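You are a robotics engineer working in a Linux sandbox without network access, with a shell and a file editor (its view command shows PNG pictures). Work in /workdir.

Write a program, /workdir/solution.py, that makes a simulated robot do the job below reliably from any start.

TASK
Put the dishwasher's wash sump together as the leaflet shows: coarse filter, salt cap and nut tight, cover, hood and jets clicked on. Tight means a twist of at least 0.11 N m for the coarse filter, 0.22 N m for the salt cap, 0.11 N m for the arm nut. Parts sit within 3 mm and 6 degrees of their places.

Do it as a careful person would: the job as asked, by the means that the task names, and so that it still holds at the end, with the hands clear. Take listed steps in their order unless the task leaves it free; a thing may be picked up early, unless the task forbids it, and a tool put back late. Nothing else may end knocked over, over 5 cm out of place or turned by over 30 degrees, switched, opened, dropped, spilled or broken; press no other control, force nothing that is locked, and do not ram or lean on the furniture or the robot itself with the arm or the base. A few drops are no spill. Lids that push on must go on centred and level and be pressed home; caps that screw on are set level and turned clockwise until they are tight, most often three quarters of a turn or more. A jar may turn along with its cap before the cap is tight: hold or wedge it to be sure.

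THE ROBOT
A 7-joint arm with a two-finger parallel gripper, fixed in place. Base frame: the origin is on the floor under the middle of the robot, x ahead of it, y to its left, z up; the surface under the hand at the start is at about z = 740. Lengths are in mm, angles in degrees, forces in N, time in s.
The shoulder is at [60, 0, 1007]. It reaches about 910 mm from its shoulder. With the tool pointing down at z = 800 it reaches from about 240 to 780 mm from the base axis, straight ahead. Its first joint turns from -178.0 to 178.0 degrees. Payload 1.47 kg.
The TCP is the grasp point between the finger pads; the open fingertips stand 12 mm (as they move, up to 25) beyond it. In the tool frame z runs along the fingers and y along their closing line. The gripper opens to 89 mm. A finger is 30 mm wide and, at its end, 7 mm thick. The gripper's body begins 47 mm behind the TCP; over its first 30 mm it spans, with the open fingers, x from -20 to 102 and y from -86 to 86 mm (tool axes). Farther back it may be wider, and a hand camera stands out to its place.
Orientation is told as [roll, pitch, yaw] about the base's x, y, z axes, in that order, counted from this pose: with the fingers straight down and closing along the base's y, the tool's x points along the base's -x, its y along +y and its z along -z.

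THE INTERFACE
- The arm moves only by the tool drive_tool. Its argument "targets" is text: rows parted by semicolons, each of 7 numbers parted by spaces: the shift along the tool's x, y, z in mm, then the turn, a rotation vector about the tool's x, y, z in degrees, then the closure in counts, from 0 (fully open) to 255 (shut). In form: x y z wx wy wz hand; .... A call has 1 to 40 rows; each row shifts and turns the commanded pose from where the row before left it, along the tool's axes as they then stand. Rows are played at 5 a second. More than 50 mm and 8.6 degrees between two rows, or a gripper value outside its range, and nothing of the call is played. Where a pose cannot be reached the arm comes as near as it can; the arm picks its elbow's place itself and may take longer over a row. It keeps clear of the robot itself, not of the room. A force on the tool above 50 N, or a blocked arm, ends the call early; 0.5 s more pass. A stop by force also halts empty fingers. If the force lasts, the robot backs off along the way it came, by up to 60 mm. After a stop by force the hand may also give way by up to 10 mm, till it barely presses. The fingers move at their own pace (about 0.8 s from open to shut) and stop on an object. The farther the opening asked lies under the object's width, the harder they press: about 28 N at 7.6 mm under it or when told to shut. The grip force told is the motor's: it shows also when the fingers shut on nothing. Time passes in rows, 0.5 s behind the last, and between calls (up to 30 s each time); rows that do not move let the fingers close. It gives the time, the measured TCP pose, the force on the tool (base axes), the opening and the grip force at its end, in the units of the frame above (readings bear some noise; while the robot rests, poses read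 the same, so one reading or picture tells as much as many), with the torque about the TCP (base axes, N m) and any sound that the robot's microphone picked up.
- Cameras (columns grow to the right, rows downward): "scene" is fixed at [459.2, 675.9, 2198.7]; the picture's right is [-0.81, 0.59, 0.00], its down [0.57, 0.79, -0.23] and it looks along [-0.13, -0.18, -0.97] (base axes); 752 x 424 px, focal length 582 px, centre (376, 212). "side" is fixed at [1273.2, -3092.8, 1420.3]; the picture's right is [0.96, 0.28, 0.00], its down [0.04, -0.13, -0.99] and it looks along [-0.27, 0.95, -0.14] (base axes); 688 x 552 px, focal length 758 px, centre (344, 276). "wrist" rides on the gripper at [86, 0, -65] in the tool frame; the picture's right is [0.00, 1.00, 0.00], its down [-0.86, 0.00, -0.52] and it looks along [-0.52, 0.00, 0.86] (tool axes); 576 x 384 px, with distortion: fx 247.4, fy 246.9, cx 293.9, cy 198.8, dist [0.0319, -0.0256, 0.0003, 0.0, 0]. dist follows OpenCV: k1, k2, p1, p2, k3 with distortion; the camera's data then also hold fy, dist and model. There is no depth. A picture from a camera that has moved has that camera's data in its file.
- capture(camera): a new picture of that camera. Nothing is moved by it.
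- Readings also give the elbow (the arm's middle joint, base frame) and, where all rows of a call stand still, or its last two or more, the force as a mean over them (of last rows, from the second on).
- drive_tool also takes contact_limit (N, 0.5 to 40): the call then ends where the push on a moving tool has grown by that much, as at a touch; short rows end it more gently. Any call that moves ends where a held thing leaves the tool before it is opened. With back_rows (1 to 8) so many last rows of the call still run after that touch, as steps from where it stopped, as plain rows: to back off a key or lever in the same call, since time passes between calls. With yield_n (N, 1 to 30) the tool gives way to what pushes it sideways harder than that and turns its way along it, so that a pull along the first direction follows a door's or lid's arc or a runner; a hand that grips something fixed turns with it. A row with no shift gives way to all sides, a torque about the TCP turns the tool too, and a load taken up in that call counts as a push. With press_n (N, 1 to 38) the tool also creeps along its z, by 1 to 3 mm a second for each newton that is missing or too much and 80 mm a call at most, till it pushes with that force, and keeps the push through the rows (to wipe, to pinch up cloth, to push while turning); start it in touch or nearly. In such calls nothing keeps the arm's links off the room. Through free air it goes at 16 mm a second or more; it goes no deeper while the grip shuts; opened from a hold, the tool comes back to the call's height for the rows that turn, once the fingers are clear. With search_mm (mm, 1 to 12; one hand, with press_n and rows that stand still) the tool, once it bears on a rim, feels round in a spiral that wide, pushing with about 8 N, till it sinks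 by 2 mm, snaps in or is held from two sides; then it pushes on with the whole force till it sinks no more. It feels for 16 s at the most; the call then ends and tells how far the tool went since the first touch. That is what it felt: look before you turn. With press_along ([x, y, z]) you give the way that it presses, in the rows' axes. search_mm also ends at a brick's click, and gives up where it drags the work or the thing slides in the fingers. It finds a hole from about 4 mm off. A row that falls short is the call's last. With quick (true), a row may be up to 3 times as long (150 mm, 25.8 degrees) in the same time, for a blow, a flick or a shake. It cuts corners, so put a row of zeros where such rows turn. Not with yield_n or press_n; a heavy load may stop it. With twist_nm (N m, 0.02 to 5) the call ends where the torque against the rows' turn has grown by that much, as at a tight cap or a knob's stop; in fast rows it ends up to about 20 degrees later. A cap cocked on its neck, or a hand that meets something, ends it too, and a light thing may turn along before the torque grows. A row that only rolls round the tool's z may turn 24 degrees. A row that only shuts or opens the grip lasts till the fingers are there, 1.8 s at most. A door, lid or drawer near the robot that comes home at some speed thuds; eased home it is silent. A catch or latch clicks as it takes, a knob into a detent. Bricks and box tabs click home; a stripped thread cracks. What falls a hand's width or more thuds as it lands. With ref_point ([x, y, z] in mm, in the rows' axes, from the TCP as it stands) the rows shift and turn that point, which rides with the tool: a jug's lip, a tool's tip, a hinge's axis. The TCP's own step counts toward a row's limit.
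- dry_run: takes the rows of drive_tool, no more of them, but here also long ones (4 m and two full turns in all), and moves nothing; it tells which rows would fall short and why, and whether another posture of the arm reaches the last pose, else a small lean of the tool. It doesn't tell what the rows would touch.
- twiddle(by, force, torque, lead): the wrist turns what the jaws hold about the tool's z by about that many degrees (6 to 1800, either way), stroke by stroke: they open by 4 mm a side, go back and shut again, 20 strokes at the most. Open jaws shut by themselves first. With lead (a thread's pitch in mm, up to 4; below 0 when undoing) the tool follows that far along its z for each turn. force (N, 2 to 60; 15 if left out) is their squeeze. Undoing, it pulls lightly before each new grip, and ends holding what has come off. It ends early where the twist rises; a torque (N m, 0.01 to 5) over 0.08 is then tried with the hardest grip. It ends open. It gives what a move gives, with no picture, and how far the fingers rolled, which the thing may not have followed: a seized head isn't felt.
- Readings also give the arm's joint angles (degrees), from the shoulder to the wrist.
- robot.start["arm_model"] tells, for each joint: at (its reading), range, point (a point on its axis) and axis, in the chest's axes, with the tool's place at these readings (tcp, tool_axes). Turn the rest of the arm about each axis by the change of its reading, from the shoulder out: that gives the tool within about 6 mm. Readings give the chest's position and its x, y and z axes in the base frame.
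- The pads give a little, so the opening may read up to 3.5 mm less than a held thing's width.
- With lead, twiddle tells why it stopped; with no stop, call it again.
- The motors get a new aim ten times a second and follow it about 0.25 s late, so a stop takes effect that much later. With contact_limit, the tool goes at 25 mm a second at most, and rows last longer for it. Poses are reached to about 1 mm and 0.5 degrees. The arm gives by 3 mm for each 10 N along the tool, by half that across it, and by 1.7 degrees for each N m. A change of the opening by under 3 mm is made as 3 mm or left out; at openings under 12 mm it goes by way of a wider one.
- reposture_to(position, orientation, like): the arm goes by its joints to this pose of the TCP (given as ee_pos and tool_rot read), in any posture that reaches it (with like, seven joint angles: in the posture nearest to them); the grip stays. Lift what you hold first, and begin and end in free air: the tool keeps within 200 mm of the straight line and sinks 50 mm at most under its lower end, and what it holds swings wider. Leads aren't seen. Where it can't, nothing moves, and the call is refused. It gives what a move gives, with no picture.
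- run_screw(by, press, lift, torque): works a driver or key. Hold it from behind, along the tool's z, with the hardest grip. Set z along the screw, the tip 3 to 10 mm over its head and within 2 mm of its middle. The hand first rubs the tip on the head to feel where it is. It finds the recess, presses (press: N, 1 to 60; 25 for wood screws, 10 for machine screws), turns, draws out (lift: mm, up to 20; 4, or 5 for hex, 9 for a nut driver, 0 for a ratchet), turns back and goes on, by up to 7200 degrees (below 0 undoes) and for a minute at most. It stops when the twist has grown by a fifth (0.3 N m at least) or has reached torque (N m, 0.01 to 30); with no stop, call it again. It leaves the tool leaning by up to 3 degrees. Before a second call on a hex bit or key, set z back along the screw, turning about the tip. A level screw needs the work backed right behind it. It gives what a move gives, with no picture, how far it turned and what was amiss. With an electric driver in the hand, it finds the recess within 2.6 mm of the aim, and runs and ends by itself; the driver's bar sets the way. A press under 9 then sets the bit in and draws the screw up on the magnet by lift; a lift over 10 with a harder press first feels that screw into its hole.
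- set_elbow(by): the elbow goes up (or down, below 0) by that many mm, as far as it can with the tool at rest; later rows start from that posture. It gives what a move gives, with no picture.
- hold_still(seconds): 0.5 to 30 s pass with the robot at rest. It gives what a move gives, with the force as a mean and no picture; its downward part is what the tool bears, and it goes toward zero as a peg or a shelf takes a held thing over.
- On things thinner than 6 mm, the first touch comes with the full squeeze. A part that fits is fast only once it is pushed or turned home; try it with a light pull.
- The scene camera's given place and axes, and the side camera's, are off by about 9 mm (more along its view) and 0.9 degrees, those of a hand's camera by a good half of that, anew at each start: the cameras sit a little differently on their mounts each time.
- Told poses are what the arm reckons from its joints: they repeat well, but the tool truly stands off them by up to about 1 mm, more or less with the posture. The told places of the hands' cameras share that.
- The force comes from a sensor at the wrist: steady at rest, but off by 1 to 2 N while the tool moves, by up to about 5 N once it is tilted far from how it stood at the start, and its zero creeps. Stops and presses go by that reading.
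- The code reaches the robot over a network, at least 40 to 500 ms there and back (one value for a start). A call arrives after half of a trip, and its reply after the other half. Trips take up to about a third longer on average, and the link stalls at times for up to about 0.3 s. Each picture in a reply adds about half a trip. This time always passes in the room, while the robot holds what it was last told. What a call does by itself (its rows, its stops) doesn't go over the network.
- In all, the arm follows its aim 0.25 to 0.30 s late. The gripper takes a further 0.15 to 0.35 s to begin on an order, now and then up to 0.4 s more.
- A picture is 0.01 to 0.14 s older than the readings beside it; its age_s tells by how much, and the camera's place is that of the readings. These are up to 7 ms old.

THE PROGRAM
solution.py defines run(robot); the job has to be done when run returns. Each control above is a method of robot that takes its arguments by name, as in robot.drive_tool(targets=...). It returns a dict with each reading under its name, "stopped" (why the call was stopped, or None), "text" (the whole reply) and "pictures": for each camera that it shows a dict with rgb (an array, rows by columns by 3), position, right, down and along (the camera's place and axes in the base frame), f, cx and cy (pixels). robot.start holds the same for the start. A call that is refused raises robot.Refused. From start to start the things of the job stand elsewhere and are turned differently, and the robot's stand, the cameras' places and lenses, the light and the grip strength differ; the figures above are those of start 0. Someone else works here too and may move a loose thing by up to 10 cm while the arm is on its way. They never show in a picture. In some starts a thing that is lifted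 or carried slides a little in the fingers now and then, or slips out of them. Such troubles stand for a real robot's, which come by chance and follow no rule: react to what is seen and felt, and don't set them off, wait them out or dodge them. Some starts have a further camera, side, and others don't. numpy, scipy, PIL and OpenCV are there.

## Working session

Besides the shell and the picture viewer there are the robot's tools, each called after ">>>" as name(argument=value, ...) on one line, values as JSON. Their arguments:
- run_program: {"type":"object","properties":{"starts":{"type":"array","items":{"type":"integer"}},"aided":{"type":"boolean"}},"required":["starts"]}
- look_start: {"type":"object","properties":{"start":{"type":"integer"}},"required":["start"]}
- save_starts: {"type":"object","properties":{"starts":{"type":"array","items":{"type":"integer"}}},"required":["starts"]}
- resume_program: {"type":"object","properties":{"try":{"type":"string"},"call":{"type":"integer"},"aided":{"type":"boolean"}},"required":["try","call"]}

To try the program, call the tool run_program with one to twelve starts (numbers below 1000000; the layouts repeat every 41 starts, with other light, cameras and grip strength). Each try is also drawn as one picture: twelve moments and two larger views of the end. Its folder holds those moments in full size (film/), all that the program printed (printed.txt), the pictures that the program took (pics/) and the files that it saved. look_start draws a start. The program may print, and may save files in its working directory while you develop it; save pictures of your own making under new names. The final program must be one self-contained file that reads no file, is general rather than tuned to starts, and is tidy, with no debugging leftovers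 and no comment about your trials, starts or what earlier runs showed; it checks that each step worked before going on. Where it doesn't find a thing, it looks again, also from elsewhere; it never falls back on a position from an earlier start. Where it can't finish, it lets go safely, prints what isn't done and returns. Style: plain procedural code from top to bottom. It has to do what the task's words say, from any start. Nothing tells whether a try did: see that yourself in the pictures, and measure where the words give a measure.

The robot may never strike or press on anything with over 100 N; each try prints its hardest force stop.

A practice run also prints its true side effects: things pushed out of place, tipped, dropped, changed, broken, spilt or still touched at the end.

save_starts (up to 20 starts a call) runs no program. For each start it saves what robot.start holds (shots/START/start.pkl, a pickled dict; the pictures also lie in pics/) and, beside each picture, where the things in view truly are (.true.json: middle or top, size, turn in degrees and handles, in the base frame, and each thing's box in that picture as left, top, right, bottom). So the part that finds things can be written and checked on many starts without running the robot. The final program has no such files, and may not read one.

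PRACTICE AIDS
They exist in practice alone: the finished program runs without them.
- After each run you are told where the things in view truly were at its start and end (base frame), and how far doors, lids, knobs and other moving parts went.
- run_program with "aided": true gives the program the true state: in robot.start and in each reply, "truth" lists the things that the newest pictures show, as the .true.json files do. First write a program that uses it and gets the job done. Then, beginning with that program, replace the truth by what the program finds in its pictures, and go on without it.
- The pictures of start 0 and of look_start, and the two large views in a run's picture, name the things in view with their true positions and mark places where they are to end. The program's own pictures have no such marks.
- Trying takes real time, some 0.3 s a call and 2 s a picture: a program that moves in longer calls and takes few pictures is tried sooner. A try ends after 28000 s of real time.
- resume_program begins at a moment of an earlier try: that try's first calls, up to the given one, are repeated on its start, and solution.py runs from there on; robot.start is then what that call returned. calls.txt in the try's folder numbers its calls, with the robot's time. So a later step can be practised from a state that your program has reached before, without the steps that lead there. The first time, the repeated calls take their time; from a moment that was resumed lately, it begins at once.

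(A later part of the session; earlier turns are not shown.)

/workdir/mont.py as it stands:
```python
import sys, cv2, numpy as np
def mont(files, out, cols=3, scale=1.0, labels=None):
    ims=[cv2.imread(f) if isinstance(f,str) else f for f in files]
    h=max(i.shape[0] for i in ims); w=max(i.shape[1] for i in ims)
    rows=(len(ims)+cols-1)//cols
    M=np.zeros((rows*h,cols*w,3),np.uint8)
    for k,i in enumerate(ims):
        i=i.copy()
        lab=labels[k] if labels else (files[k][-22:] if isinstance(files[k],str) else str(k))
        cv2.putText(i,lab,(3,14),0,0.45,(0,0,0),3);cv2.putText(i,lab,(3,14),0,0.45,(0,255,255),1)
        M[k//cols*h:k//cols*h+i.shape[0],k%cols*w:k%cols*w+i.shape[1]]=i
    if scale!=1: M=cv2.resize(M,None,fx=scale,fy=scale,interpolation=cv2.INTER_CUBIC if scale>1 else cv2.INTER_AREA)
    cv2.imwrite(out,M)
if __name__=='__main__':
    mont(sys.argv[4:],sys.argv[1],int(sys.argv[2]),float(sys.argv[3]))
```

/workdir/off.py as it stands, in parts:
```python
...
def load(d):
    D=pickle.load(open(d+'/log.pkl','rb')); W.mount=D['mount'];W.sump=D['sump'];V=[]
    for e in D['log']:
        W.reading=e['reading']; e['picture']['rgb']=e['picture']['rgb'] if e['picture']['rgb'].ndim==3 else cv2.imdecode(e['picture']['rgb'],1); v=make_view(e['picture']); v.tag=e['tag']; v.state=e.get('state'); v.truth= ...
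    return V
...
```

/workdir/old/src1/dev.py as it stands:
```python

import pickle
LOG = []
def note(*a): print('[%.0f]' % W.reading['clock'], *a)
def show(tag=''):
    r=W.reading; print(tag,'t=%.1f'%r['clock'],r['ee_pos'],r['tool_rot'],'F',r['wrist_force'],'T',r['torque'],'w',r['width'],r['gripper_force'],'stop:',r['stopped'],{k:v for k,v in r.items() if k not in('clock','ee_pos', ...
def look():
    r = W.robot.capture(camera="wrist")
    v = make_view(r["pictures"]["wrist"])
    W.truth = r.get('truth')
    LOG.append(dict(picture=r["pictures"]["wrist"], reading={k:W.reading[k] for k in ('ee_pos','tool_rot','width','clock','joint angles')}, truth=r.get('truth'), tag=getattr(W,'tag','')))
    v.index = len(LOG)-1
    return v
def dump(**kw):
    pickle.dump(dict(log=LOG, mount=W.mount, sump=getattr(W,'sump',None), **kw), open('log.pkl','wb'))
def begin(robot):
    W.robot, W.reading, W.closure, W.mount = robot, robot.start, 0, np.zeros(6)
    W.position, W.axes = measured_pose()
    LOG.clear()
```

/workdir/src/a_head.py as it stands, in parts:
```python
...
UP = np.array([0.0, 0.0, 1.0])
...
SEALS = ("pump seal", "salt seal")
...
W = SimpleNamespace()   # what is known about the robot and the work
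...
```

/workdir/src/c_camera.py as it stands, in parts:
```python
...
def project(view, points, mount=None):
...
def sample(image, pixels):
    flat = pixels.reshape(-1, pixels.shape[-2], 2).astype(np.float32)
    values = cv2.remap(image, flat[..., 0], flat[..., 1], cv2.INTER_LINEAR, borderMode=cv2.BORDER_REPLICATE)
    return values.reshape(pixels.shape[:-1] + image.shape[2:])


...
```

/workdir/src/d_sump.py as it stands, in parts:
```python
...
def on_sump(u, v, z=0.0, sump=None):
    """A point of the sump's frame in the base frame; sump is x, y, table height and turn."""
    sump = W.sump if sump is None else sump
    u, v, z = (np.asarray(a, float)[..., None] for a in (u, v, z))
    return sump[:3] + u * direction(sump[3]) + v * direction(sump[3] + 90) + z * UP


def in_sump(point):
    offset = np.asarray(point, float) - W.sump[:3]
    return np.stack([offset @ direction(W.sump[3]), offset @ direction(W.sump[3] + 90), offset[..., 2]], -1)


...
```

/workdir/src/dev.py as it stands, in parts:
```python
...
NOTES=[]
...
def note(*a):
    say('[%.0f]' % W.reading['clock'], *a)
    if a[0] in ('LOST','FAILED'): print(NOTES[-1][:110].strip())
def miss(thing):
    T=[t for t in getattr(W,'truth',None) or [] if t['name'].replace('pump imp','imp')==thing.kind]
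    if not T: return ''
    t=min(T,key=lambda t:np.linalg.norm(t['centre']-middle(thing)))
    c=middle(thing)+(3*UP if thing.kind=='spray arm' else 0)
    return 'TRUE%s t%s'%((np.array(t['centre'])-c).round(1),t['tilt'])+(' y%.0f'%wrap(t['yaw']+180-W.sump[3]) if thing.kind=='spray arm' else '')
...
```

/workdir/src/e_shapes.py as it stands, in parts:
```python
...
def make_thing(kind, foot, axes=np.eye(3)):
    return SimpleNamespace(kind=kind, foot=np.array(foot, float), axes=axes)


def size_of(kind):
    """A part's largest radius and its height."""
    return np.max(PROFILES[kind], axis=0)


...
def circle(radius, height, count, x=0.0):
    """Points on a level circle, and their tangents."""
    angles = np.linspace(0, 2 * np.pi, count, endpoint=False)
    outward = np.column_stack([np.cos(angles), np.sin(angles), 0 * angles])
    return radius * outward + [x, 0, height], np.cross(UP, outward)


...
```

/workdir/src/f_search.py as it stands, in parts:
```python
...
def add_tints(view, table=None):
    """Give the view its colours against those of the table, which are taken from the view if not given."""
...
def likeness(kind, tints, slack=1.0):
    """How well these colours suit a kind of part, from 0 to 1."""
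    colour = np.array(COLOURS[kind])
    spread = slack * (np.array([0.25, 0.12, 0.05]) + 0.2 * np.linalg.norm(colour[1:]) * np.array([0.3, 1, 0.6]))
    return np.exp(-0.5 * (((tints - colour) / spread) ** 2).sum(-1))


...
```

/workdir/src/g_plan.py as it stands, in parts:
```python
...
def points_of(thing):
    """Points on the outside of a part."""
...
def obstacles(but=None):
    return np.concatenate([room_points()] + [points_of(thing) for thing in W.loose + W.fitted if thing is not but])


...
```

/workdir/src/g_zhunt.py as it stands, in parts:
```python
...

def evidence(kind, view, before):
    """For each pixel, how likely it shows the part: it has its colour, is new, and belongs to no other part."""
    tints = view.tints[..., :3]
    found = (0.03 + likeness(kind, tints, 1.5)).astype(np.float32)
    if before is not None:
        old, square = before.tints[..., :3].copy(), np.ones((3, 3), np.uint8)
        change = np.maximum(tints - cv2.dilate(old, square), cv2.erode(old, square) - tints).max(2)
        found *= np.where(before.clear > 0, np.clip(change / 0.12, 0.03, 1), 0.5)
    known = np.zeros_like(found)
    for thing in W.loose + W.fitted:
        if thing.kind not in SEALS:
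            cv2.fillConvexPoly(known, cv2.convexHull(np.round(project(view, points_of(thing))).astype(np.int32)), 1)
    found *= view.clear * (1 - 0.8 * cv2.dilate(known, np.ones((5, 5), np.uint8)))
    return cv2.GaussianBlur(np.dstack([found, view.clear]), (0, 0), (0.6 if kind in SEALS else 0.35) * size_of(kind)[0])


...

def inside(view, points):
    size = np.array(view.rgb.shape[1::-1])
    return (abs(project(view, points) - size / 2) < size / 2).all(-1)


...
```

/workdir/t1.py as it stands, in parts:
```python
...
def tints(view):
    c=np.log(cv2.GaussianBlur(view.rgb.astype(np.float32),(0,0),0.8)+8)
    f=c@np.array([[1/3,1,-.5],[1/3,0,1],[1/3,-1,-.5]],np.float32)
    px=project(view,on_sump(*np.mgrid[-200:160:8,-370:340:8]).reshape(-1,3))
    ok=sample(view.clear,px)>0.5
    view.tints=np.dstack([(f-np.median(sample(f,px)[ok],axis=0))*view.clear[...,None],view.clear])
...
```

```bash
cd /workdir; head -40 runs/028_start0/notes.txt | cut -c1-330; echo; head -50 runs/028_start11/notes.txt | cut -c1-330
```

```text
[5] sump score (0.7533562, array([310., 470., 740.,  46.]))
[66] sump [314.06 469.37 740.    45.08] mount [-0.17 -0.42  0.03 -1.02 -3.46 -3.39] agreement 0.7194444444444444
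[88] leaflet (185.0, 26.0, -1.0) [('impeller', [107.0, 18.0, 0.0], 0.42)] 16
[88] pick fine filter [ 43. 279.   0.] tilt 0 heading 18 lean 0
[121] sight fine filter 0.07 TRUE[49.  33.5  0.2] t0
[121] LOST the fine filter is not where it was
[147] missing ['fine filter']
[147]   likely [ 48. 276.  23.] 0.69
[147]   likely [ 16. 244.  23.] 0.618
[147]   likely [ 32. 204.  47.] 0.429
[159] NARROW WAY -1.1052337966124242
[166] inspect fine filter [ 48. 277.  24.] tilt 89 score 0.22 TRUE[43.9 18.7 -1.1] t0
[166] NARROW WAY 1.0035839262808395
[196] inspect fine filter [ 29. 247.  34.] tilt 85 score 0.21 TRUE[ 36.4  53.4 -11.1] t0
[221] inspect fine filter [ 31. 201.  50.] tilt 35 score 0.20 TRUE[  2.2  84.6 -26.7] t0
[244] missing ['fine filter']
[244]   likely [184. -12.  41.] 0.787
[244]   likely [180. -88.  41.] 0.78
[244]   likely [240. -68.  53.] 0.775
[263] inspect fine filter [186. -26.  48.] tilt 62 score 0.28 TRUE[-267.5  135.1  -25.4] t0
[263] NARROW WAY 5
[270] SHORT [-62.2  70.2   0.2] [60.6, 61.9, -1.0, 27.4, -8.5, 93.0, -75.3] clock: 269.5
ee_pos: [436.9, 579.4, 933.2]
tool_rot: [0.1, -9.7, -44.9]
wrist_force: [0.3, -0.2, 0.1]
torque: [0.01, 0.06, 0.02]
width: 88.9
gripper_f
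[270] SHORT [-62.3  68.1  -1. ] [60.5, 66.4, -1.4, 19.4, -8.1, 97.2, -72.6] clock: 270.4
ee_pos: [436.8, 577.3, 932.0]
tool_rot: [0.1, -9.7, -48.3]
wrist_force: [0.3, -0.2, -0.7]
torque: [0.01, 0.04, 0.01]
width: 88.9
gripper_
[271] SHORT [-62.4  65.4  -1.3] [60.7, 63.6, -2.9, 24.4, -6.6, 95.4, -69.3] clock: 271.4
ee_pos: [436.7, 574.6, 931.7]
tool_rot: [0.1, -9.8, -51.8]
wrist_force: [0.0, -0.2, 0.2]
torque: [0.03, 0.02, 0.02]

[5] sump score (0.7541994, array([314., 474., 740.,  44.]))
[66] sump [313.36 468.96 740.    45.14] mount [-0.34 -0.15  0.48 -1.05  0.96  3.99] agreement 0.7267361111111111
[86] leaflet (207.5, 83.0, -5.0) [('impeller', [-193.0, 73.0, 0.0], 0.5)] 16
[86] pick fine filter [121. 216.   0.] tilt 0 heading 10 lean 10
[120] sight fine filter 0.75 TRUE[ 0.7 -1.   0.2] t0
[130] set aside fine filter [-52. 180.  56.] heading 6 lean 10 of 10
[143] pick fine filter [-54. 180.   0.] tilt 0 heading 6 lean 0
[144] sight fine filter 0.7 TRUE[-0.2 -1.2  0.2] t0
[158] in hand 0.68 -> 0.68 False [0. 0. 0.] tilt 0 47.3 TRUE[ 0.6 -0.7 -0.5] t0 TRUE[ 0.6 -0.7 -0.5] t0
[168] inserted to 12.5 of 12 [ 0.1 -0.1  0.9]
[171] SITS fine filter score 0.85 against 0.74 TRUE[ 1.6 -0.7  0.2] t0
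[171] pick filter plate [-163.  242.    0.] tilt 0 heading 138 lean 0
[174] sight filter plate 0.04 TRUE[23.5 73.6 -0.4] t0
[174] LOST the filter plate is not where it was
[199] missing ['filter plate']
[199]   likely [116. 204.   9.] 0.441
[199]   likely [-168.  256.    9.] 0.392
[199]   likely [-76. 292.   9.] 0.35
[217]   flip 0.04 0.01
[217] inspect filter plate [119. 214.  22.] tilt 152 score 0.04 TRUE[-192.3 -116.1  -12.7] t0
[234] NARROW WAY 7.830672763692547
[241]   flip 0.07 0.04
[241] inspect filter plate [-182.  254.   23.] tilt 161 score 0.07 TRUE[ 47.6  69.  -14. ] t0
[263]   flip 0.16 0.15
[263] inspect filter plate [-74. 277.   9.] tilt 0 score 0.16 TRUE[-11.8 -23.6  -0.4] t0
[283] missing ['filter plate']
[283]   likely [240. 144.   9.] 0.736
[283]   likely [200.  96.  87.] 0.726
[283]   likely [264.  88.   9.] 0.704
[291]   flip 0.16 0.12
[291] inspect filter plate [237. 140.  20.] tilt 10 score 0.16 TRUE[-328.6 -147.5  -10.6] t0
[291] NARROW WAY 5
[294] SHORT [-32.   68.  -90.6] [72.3, 71.8, -0.9, 22.0, -18.5, 81.8, 78.2] clock: 294.0
ee_pos: [359.5, 677.9, 876.0]
tool_rot: [0.0, 19.8, 175.9]
wrist_force: [-0.6, -0.9, -0.5]
torque: [0.13, -0.09, 0.05]
width: 88.7
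grippe
[296] SHORT [-32.3  65.3 -89.1] [72.2, 73.0, -0.7, 19.5, -18.3, 83.5, 79.1] clock: 295.6
ee_pos: [359.2, 675.2, 877.5]
tool_rot: [-0.1, 19.3, 174.3]
wrist_force: [-0.2, -0.7, 0.0]
torque: [0.09, -0.03, 0.02]
width: 88.7
grippe
[297] SHORT [-32.4  63.2 -87.6] [72.0, 72.2, -0.6, 20.4, -18.0, 83.7, 80.5] clock: 296.6
ee_pos: [359.1, 673.1, 879.0]
tool_rot: [-0.3, 18.9, 172.7]
wrist_force: [-0.1, -0.5, 0.6]
```

```bash
cd /workdir; cut -c1-260 runs/028_start9/notes.txt
```

```text
[5] sump score (0.77539134, array([318., 476., 740.,  46.]))
[65] sump [313.06 468.64 740.    45.13] mount [ 0.74 -0.19  0.03 -1.78  3.38  5.53] agreement 0.5649305555555556
[87] leaflet (210.0, 14.0, -7.0) [('check valve', [-29.0, -187.0, 0.0], 0.5), ('impeller', [86.0, 225.0, 0.0], 0.27)] 16
[87] pick fine filter [ 74. 302.   0.] tilt 0 heading 18 lean 10
[120] sight fine filter 0.78 TRUE[ 1.1 -0.6  0.2] t0
[128] set aside fine filter [-158.  286.   56.] heading 21 lean 10 of 10
[141] pick fine filter [-160.  285.    0.] tilt 0 heading 21 lean 0
[142] sight fine filter 0.75 TRUE[0.  0.1 0.2] t0
[155] in hand 0.55 -> 0.62 False [ 0.5 -0.   0.5] tilt 0 48.1 TRUE[ 0.2  0.2 -0. ] t0 TRUE[0.6 0.  0.5] t0
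[163] inserted to 11.9 of 12 [-0.1  0.2 -0.1]
[165] SITS fine filter score 0.75 against 0.67 TRUE[ 0.9 -0.4  0.2] t0
[165] pick filter plate [-55. 200.   0.] tilt 0 heading 128 lean 0
[168] sight filter plate 0.65 TRUE[ 1.5  0.6 -0.5] t0
[181] in hand 0.48 -> 0.48 False [0. 0. 0.] tilt 0 56.0 TRUE[ 2.3 -0.3  0.3] t0 TRUE[ 2.3 -0.3  0.3] t0
[189] inserted to 38.8 of 39 [ 0.  -0.3  0.2]
[192] SITS filter plate score 0.63 against 0.61 TRUE[ 0.9 -0.4 -0.5] t0
[192] pick coarse filter [ 96. 146.   0.] tilt 0 heading 116 lean 0
[194] sight coarse filter 0.67 TRUE[ 1.2 -0.   0.2] t0
[206] in hand 0.58 -> 0.58 False [0. 0. 0.] tilt 0 53.6 TRUE[ 0.3 -0.3  0.4] t0 TRUE[ 0.3 -0.3  0.4] t0
[216] inserted to 26.3 of 26.7 [ 0.   0.  -0.6]
|239 F2,2 T0.01 [234] STOP stopped in row 16: the torque grew by the amount asked; the commanded  53.9 [275.3, 507.2, 822.9] [0.6, 1.2, -0.2]
|345 F1,-0 T-0.14 0.14 0.14 0.15 0.16 0.19 [245] tight after 353.3322141542076
[247] SITS coarse filter score 0.69 against 0.59 TRUE[ 0.9 -0.4  0.2] t0
[247] pick check valve [ -29. -187.    0.] tilt 0 heading 86 lean 0
[252] sight check valve 0.64 TRUE[1.  0.1 0. ] t0
[268] in hand 0.23 -> 0.31 False [-1.  0.  0.] tilt 0 11.3 TRUE[ 0.2  0.3 -0.3] t1 TRUE[ 0.6 -0.6 -0.3] t1
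[278] inserted to 12.0 of 12 [ 0.  -0.2 -0.3]
[281] SITS check valve score 0.33 against 0.27 TRUE[0.8 0.4 0. ] t0
[281] pick impeller [ 86. 225.   0.] tilt 0 heading -88 lean 0
[286] sight impeller 0.34 TRUE[ 0.5 -0.4 -0. ] t0
[300] in hand 0.44 -> 0.51 False [ 0.5 -0.   0.5] tilt 0 13.6 TRUE[-0.  -0.8  0.3] t0 TRUE[-0.1 -0.3  0.8] t0
[310] inserted to 11.8 of 12 [0.2 0.4 1.7]
[312] SITS impeller score 0.82 against 0.72 TRUE[ 1.4 -0.8 -0. ] t0
[312] pick pump seal [  92. -268.    9.] tilt 0 heading 89 lean 35
[322] sight pump seal 0.75 TRUE[0.  0.4 0.2] t0
[335] in hand 0.30 -> 0.75 True [-3.7 -0.  -7.7] tilt 5 4.3 TRUE[ 1.6 -8.9  1.4] t1 TRUE[ 0.2 -1.5 -2.7] t1
[344] in hand 0.77 -> 0.77 True [-0.2 -0.  -0. ] tilt 4 4.3 TRUE[-0.2 -0.9 -3.2] t1 TRUE[-0.2 -0.7 -3.1] t1
[344] seal off by [-0.37 -0.61 -0.  ] down 3.4
[349] in hand 0.76 -> 0.77 True [ 0.7  0.  -0.4] tilt 4 4.3 TRUE[-0.6 -0.7 -2.8] t1 TRUE[-0.5 -1.1 -3.6] t1
[349] seal off by [ 0.22  0.16 -0.  ] down 3.4
[360] SEAL down 183 astray 0 TRUE[ 0.4 -0.8  0.2] t0
[360] pick valve hood [ 240. -276.    0.] tilt 0 heading -149 lean -20
[364] sight valve hood 0.77 TRUE[ 0.6  1.  -0.5] t0
[376] set aside valve hood [140. -46.  38.] heading -111 lean -20 of -20
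[390] pick valve hood [140. -46.   0.] tilt 0 heading -111 lean 0
[393] sight valve hood 0.71 TRUE[ 0.7  0.3 -0.5] t0
[406] in hand 0.53 -> 0.55 False [-0.5 -0.  -0. ] tilt 0 32.5 TRUE[-0.3  0.2 -0.3] t0 TRUE[-0.1 -0.2 -0.3] t0
[414] inserted to 22.4 of 22.5 [-0.1 -0.1 -0.2]
3.4:2 3.4:5 3.4:7 3.3:11 3.3:13 3.2:17 3.1:18 2.1:20 2.1:21 [425] heard snap
1.0:24 [429] SITS valve hood score 0.77 against 0.67 TRUE[ 0.8 -0.6 -0.5] t0
[429] pick pump cover [-63. 315.   0.] tilt 0 heading -74 lean -10
[435] sight pump cover 0.72 TRUE[-0.7  0.7 -0. ] t0
[446] set aside pump cover [-71. 288.  34.] heading -75 lean -10 of -10
[457] pick pump cover [-70. 285.   0.] tilt 0 heading -75 lean 0
[459] sight pump cover 0.79 TRUE[-0.   0.8 -0. ] t0
[473] in hand 0.42 -> 0.52 False [-1.  0.  0.] tilt 0 51.6 TRUE[ 0.   1.3 -0. ] t0 TRUE[ 0.2  0.3 -0. ] t0
[480] inserted to 33.4 of 27.5 [-0.1 -0.3 -0.6]
[498] SEARCH None [300.2, 419.2, 798.3] [ 3.3 -0.7  5.9]
[499] inserted to 27.3 of 27.5 [ 0.2 -0.3  0.4]
3.4:3 3.4:5 3.4:7 3.3:10 3.3:12 3.2:16 3.2:17 [507] heard snap
1.7:20 [511] SITS pump cover score 0.77 against 0.57 TRUE[ 0.4  0.2 -0. ] t0
[511] pick salt seal [   7. -259.    9.] tilt 0 heading -152 lean 35
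[515] sight salt seal 0.79 TRUE[0.4 0.3 0.2] t0
[536] in hand 0.31 -> 0.73 True [-2.9 -0.  -5.3] tilt 2 4.1 TRUE[6.9 0.7 0.3] t5 TRUE[ 1.4  0.5 -2.4] t5
[545] in hand 0.68 -> 0.71 True [-0.7 -0.1  1.4] tilt 7 4.1 TRUE[ 1.3 -0.5 -1.8] t5 TRUE[ 1.4 -0.5 -0.2] t5
[545] seal off by [ 0.94 -0.49 -0.  ] down 3.3
[550] in hand 0.70 -> 0.73 True [-0.1 -0.   0.5] tilt 7 4.1 TRUE[ 1.3 -0.1 -0.5] t5 TRUE[ 1.6 -0.1 -0.1] t5
[550] seal off by [-0.26 -0.14 -0.  ] down 3.3
[565] SEAL down 77 astray 0 TRUE[0.8 0.8 0.2] t0
[565] pick salt cap [ 110. -144.    0.] tilt 0 heading -99 lean 0
[566] sight salt cap 0.77 TRUE[ 0.9  1.  -0. ] t0
[580] in hand 0.50 -> 0.57 False [-1.  0.  0.] tilt 0 51.9 TRUE[-0.1 -0.4  0.4] t0 TRUE[ 0.9 -0.4  0.4] t0
[586] inserted to 36.2 of 36.8 [-0.3 -0.4  0.1]
|83 F2,1 T0.04 |166 F1,3 T0.02 |249 F2,2 T0.04 |332 F1,2 T0.03 |415 F1,1 T0.04 |498 F1,2 T0.04 |581 F3,4 T0.03 |664 F1,2 T0.00 [653] STOP stopped in row 11: the torque grew by the amount asked; the commanded  51.6 [393.7, 442.0, 796.9] [-2.6, -1.7, 1.3]
|723 F3,1 T-0.31 0.29 0.53 [661] tight after 726.8323886872216
[663] SITS salt cap score 0.74 against 0.64 TRUE[ 0.8 -0.2 -0. ] t0
[663] pick bearing ring [ -68. -252.    9.] tilt 0 heading -3 lean 0
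[666] sight bearing ring 0.85 TRUE[ 0.3 -0.2  0.2] t0
[679] in hand 0.54 -> 0.59 False [0.  0.  0.5] tilt 0 29.3 TRUE[ 0.3  0.6 -0.2] t0 TRUE[0.3 0.6 0.3] t0
[687] inserted to 84.0 of 84 [-1.  -0.6  0.5]
[691] SITS bearing ring score 0.40 against 0.29 TRUE[0.2 0.3 0.2] t0
[691] pick spray arm [-132.  -52.    0.] tilt 0 heading 85 lean 0
[694] sight spray arm 0.61 TRUE[ 2.1  0.  -0. ] t0 y85
[707] in hand 0.27 -> 0.27 False [0. 0. 0.] tilt 0 43.2 TRUE[ 0.8 -0.2  0.4] t0 y91 TRUE[ 0.8 -0.2  0.4] t0 y91
[716] inserted to 88.0 of 88 [-1.  -0.5  0. ]
[719] SITS spray arm score 0.43 against 0.26 TRUE[ 1.2  0.3 -0. ] t0 y91
[719] arm yaw 91.2 0.44 TRUE[ 1.2  0.3 -0. ] t0 y91
[719] pick arm nut [-138. -253.    0.] tilt 0 heading 65 lean 0
[723] sight arm nut 0.71 TRUE[-0. -0. -0.] t0
[736] in hand 0.47 -> 0.47 False [0. 0. 0.] tilt 0 27.3 TRUE[0.1 0.3 0.7] t0 TRUE[0.1 0.3 0.7] t0
[741] inserted to 114.2 of 113.9 [-0.5 -0.5  0.4]
|260 F1,0 T-0.02 |520 F2,1 T-0.02 |780 F1,1 T0.01 |1040 F1,1 T0.02 |1300 F3,0 T0.02 |1560 F2,0 T-0.02 |1820 F1,0 T0.00 |2080 F1,-0 T0.01 [835] STOP stopped in row 11: the torque grew by the amount asked; the commanded  28.1 [349.2, 480.7, 879.7] [-0.7, -0.3, -
|2144 F1,-0 T-0.08 0.14 0.14 0.16 0.17 0.18 [845] tight after 2151.8320396201307
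[847] SITS arm nut score 0.72 against 0.52 TRUE[ 0.2  0.3 -0. ] t0
[847] pick spray jet [-194.  -74.    0.] tilt 0 heading 124 lean 0
[849] sight spray jet 0.69 TRUE[ 0.9 -0.3 -0. ] t0
[861] in hand 0.30 -> 0.30 False [0. 0. 0.] tilt 0 15.7 TRUE[ 1.5 -1.2  0.6] t0 TRUE[ 1.5 -1.2  0.6] t0
[861] arm yaw 91.1 0.37 TRUE[ 1.2  0.3 -0. ] t0 y91
[869] inserted to 102.4 of 105 [-0.3 -0.3  0.2]
10.7:0 9.2:1 8.2:2 7.7:3 7.2:4 6.7:6 6.3:7 5.9:8 5.4:10 5.0:11 4.7:12 [881] heard snap
3.8:14 [886] pick spray jet [ -52. -147.    0.] tilt 0 heading 91 lean 0
[889] sight spray jet 0.69 TRUE[ 1.2 -0.6 -0. ] t0
[905] in hand 0.47 -> 0.52 False [-0.5 -0.  -0. ] tilt 0 15.9 TRUE[-0.7  0.7 -0.1] t0 TRUE[-0.3  0.4 -0.1] t0
[905] arm yaw 91.6 0.31 TRUE[ 0.2  0.3 -0. ] t0 y93
[913] inserted to 107.9 of 105 [ 0.2 -0.8  0.9]
[916] STOP stopped in row 3: it sank and bears again, or is held from two sides;  15.9 [296.9, 530.2, 870.5] [0.0, -1.1, 2.9]
[916] SEARCH stopped in row 3: it sank and bears again, or is held from two sides; the commanded pose is now the measured one [296.9, 530.2, 870.5] [ 0.  -1.1  2.9]
[917] inserted to 102.0 of 105 [-0.1 -0.5  1.6]
11.2:3 11.0:4 10.8:5 10.4:7 10.2:9 10.0:10 9.9:12 [925] heard snap
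8.9:13 [929] pick spray jet [-102. -321.    0.] tilt 0 heading -133 lean 0
[937] sight spray jet 0.66 TRUE[ 0.4  0.2 -0. ] t0
[951] in hand 0.50 -> 0.50 False [0. 0. 0.] tilt 0 15.9 TRUE[-0.9  0.4 -0. ] t0 TRUE[-0.9  0.4 -0. ] t0
[951] arm yaw 92.0 0.3 TRUE[ 1.2  0.3 -0. ] t0 y92
[960] inserted to 102.3 of 105 [-0.3 -0.3 -0.1]
11.0:-0 9.4:1 8.2:2 7.8:3 7.5:5 7.0:6 6.3:7 6.0:8 5.6:10 4.9:11 4.6:12 [972] heard snap
4.0:13 
```

```bash
cd /workdir; cat > x2.py <<'EOF'
from off import *
import off
def restore(v):
    for k,x in v.state.items(): setattr(W,k,x)
rows=[]
for s,kind in ((0,'fine filter'),(11,'filter plate')):
    V=load('runs/028_start%d'%s); L=[add_tints(v) for v in V if 'look_down' in v.tag]
    restore(L[6]); W.reading=dict(width=88,clock=0)
    for i in (3,4):
        e=evidence(kind,L[6+i],L[i])[...,0]
        rows.append(np.hstack([L[i].rgb[...,::-1],L[6+i].rgb[...,::-1],cv2.cvtColor(np.clip(e*255,0,255).astype(np.uint8),cv2.COLOR_GRAY2BGR)]))
cv2.imwrite('v/a.png',cv2.resize(np.vstack(rows),None,fx=0.85,fy=0.85))
EOF
python x2.py
```

```text
(no output)
```

View /workdir/v/a.png

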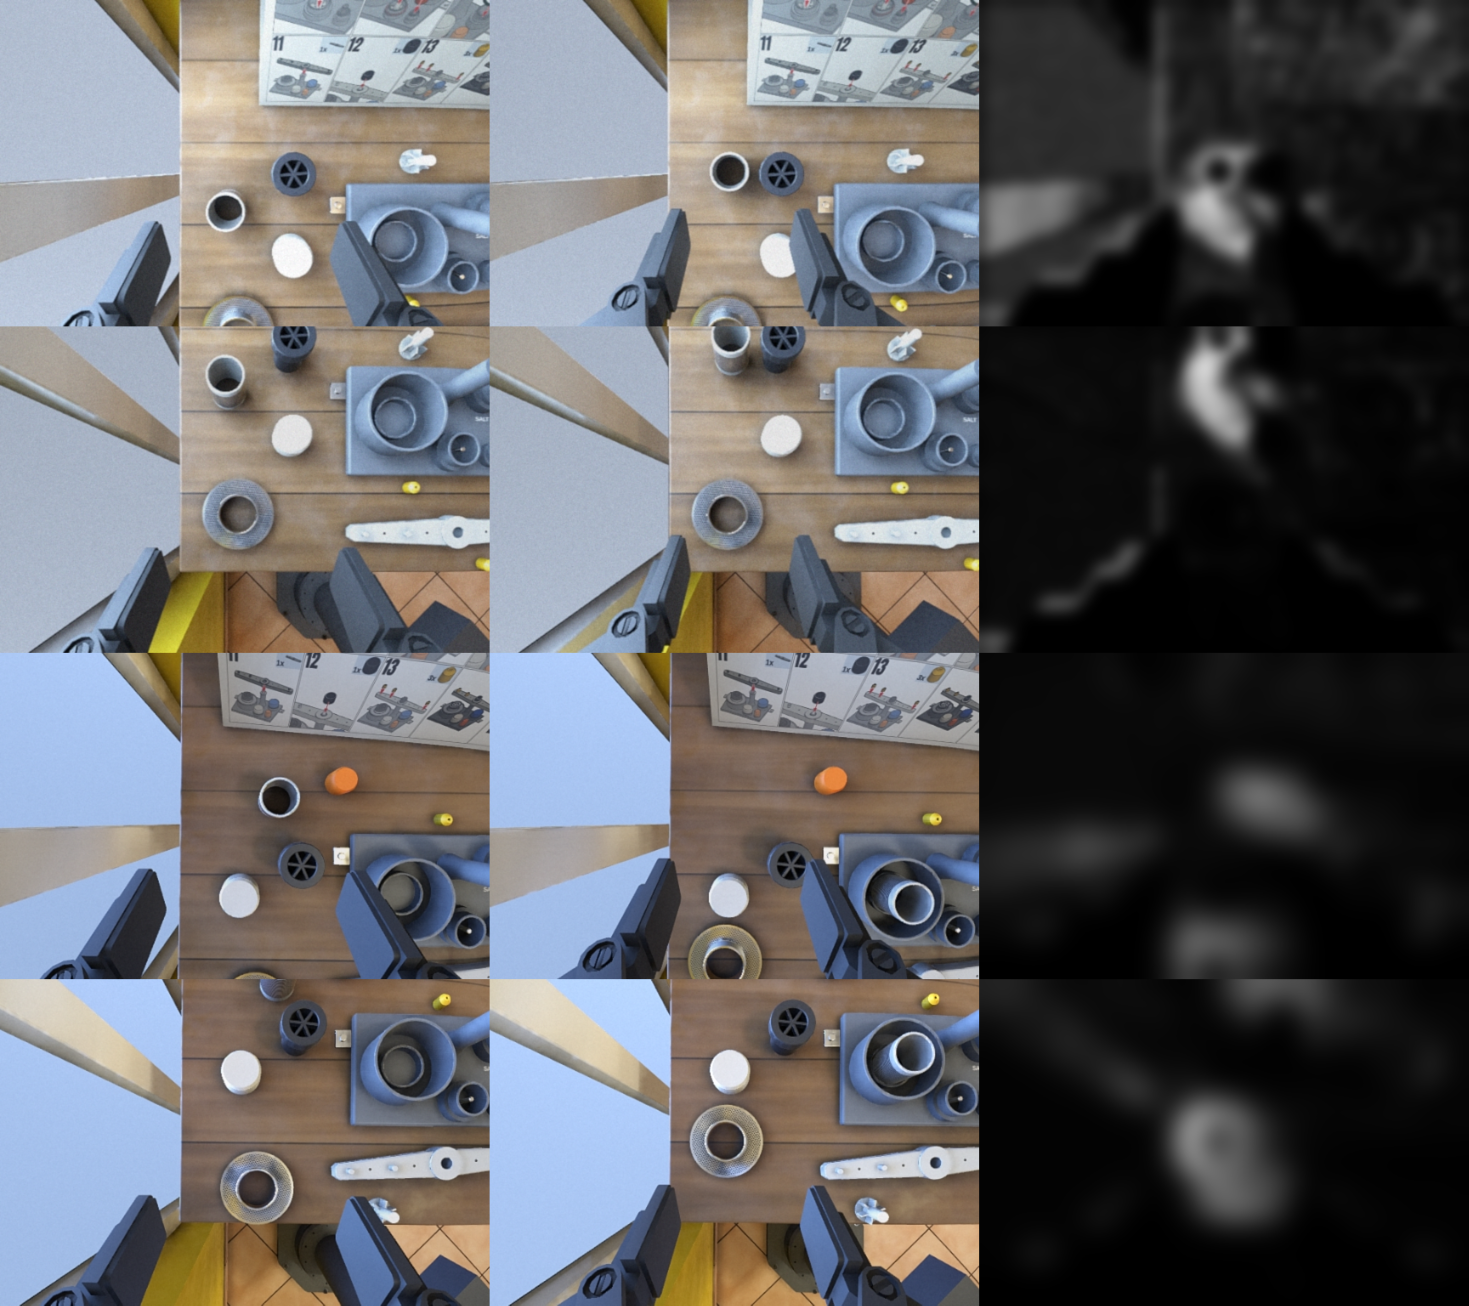

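```bash
cd /workdir; python - <<'EOF'
p='src/g_zhunt.py'; s=open(p).read()
a=s.index('def evidence'); b=s.index('def inside')
s=s[:a]+'''def covered(view, things):
    """The pixels that these things take up in a view."""
    mask = np.zeros(view.clear.shape, np.uint8)
    for thing in things:
        if thing.kind in SEALS:
            ring = thing.foot + circle(size_of(thing.kind)[0] - 2, 2, 24)[0] @ thing.axes.T
            cv2.polylines(mask, [np.round(project(view, ring)).astype(np.int32)], True, 1, 4)
        else:
            cv2.fillConvexPoly(mask, cv2.convexHull(np.round(project(view, points_of(thing))).astype(np.int32)), 1)
    return cv2.dilate(mask, np.ones((5, 5), np.uint8))


def edge_strength(view):
    return np.sqrt((view.gx ** 2 + view.gy ** 2).mean(2))


def evidence(kind, view, before):
    """For each pixel, whether it shows the part: an edge that is new, near its colour, and on no other part."""
    table = on_sump(*np.mgrid[-200:201:40, -360:361:40].reshape(2, -1))
    table = table[inside(view, table)]
    warp = cv2.findHomography(project(before, table), project(view, table))[0]
    old = np.where(before.clear > 0, edge_strength(before) * (1 - covered(before, W.first_stock)), 9)
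    old = cv2.warpPerspective(cv2.dilate(old, np.ones((3, 3), np.uint8)), warp, old.shape[::-1], borderValue=9)
    strength = edge_strength(view)
    found = np.clip(2 * (strength - 1.5 * old - np.median(strength)), 0, 1) * view.clear
    found *= 0.2 + cv2.dilate(likeness(kind, view.tints[..., :3], 1.5), np.ones((5, 5), np.uint8))
    found *= 1 - 0.85 * covered(view, W.loose + W.fitted)
    return cv2.GaussianBlur(np.dstack([found, view.clear]), (0, 0), 2 + 0.5 * size_of(kind)[0])


def likely_places(kind, views, count):
    """Where the part's middle may be, by all the views together."""
    radius, height = size_of(kind)
    span = np.hypot(radius, height / 2)
    places = on_sump(*np.mgrid[-212:290:4, -420:346:4, min(radius, height / 2):125:6].reshape(3, -1))
    gap = cKDTree(obstacles()).query(places, distance_upper_bound=span + 3)[0]
    places = places[((places[:, 2] < W.sump[2] + span) | (gap < span + 3)) & (gap > min(radius, height / 2) - 4)]
    padded = np.concatenate([places, places[:-len(places) % 1000]]).reshape(-1, 1000, 3)
    total = sum(sample(evidence(kind, view, before), project(view, padded)) * inside(view, padded)[..., None]
                for view, before in zip(views, W.first_views)).reshape(-1, 2)[:len(places)]
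    scores, found = total[:, 0] / (total[:, 1] + 0.7), []
    for _ in range(count):
        found.append(places[scores.argmax()])
        note("  likely", in_sump(found[-1]).round(), round(scores.max(), 3), miss(make_thing(kind, found[-1] - height / 2 * UP)))
        scores[np.linalg.norm(places[:, :2] - found[-1][:2], axis=1) < span + 10] = 0
    return found


'''+s[b:]
open(p,'w').write(s)
EOF
cat > x2.py <<'EOF'
from off import *
import off
def restore(v):
    for k,x in v.state.items(): setattr(W,k,x)
rows=[]
for s,kind in ((0,'fine filter'),(11,'filter plate')):
    V=load('runs/028_start%d'%s); L=[add_tints(v) for v in V if 'look_down' in v.tag]
    W.first_stock=[v for v in V if 'sight' in v.tag][0].state['loose']; W.first_views=L[:6]
    restore(L[6]); W.reading=dict(width=88,clock=0); W.truth=L[9].truth
    t=time.time(); likely_places(kind,L[6:12],4); print(time.time()-t)
    for i in (3,4):
        e=evidence(kind,L[6+i],L[i])[...,0]
        rows.append(cv2.cvtColor(np.clip(e*600,0,255).astype(np.uint8),cv2.COLOR_GRAY2BGR))
print(''.join(NOTES))
cv2.imwrite('v/a.png',cv2.resize(np.hstack(rows),None,fx=0.5,fy=0.5))
EOF
python x2.py
```

```text
1.308988094329834
1.8240821361541748
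[0]   likely [ 84. 260.  29.] 0.266 TRUE[ 6.7  5.6 -5.8] t0
[0]   likely [ 84. 216.  71.] 0.164 TRUE[-24.4  36.6 -47.8] t0
[0]   likely [120. 284.  23.] 0.123 TRUE[ -1.7 -36.9   0.2] t0
[0]   likely [124. 240.  41.] 0.095 TRUE[-35.7  -8.6 -17.8] t0
[0]   likely [-120.  256.   15.] 0.196 TRUE[ 5.7 23.5 -6.4] t0
[0]   likely [-68. 288.   9.] 0.131 TRUE[ -8.2 -35.9  -0.4] t0
[0]   likely [-120.  320.    9.] 0.106 TRUE[ 51.1 -21.6  -0.4] t0
[0]   likely [-96. 200.  45.] 0.103 TRUE[-50.9  46.  -36.4] t0
```

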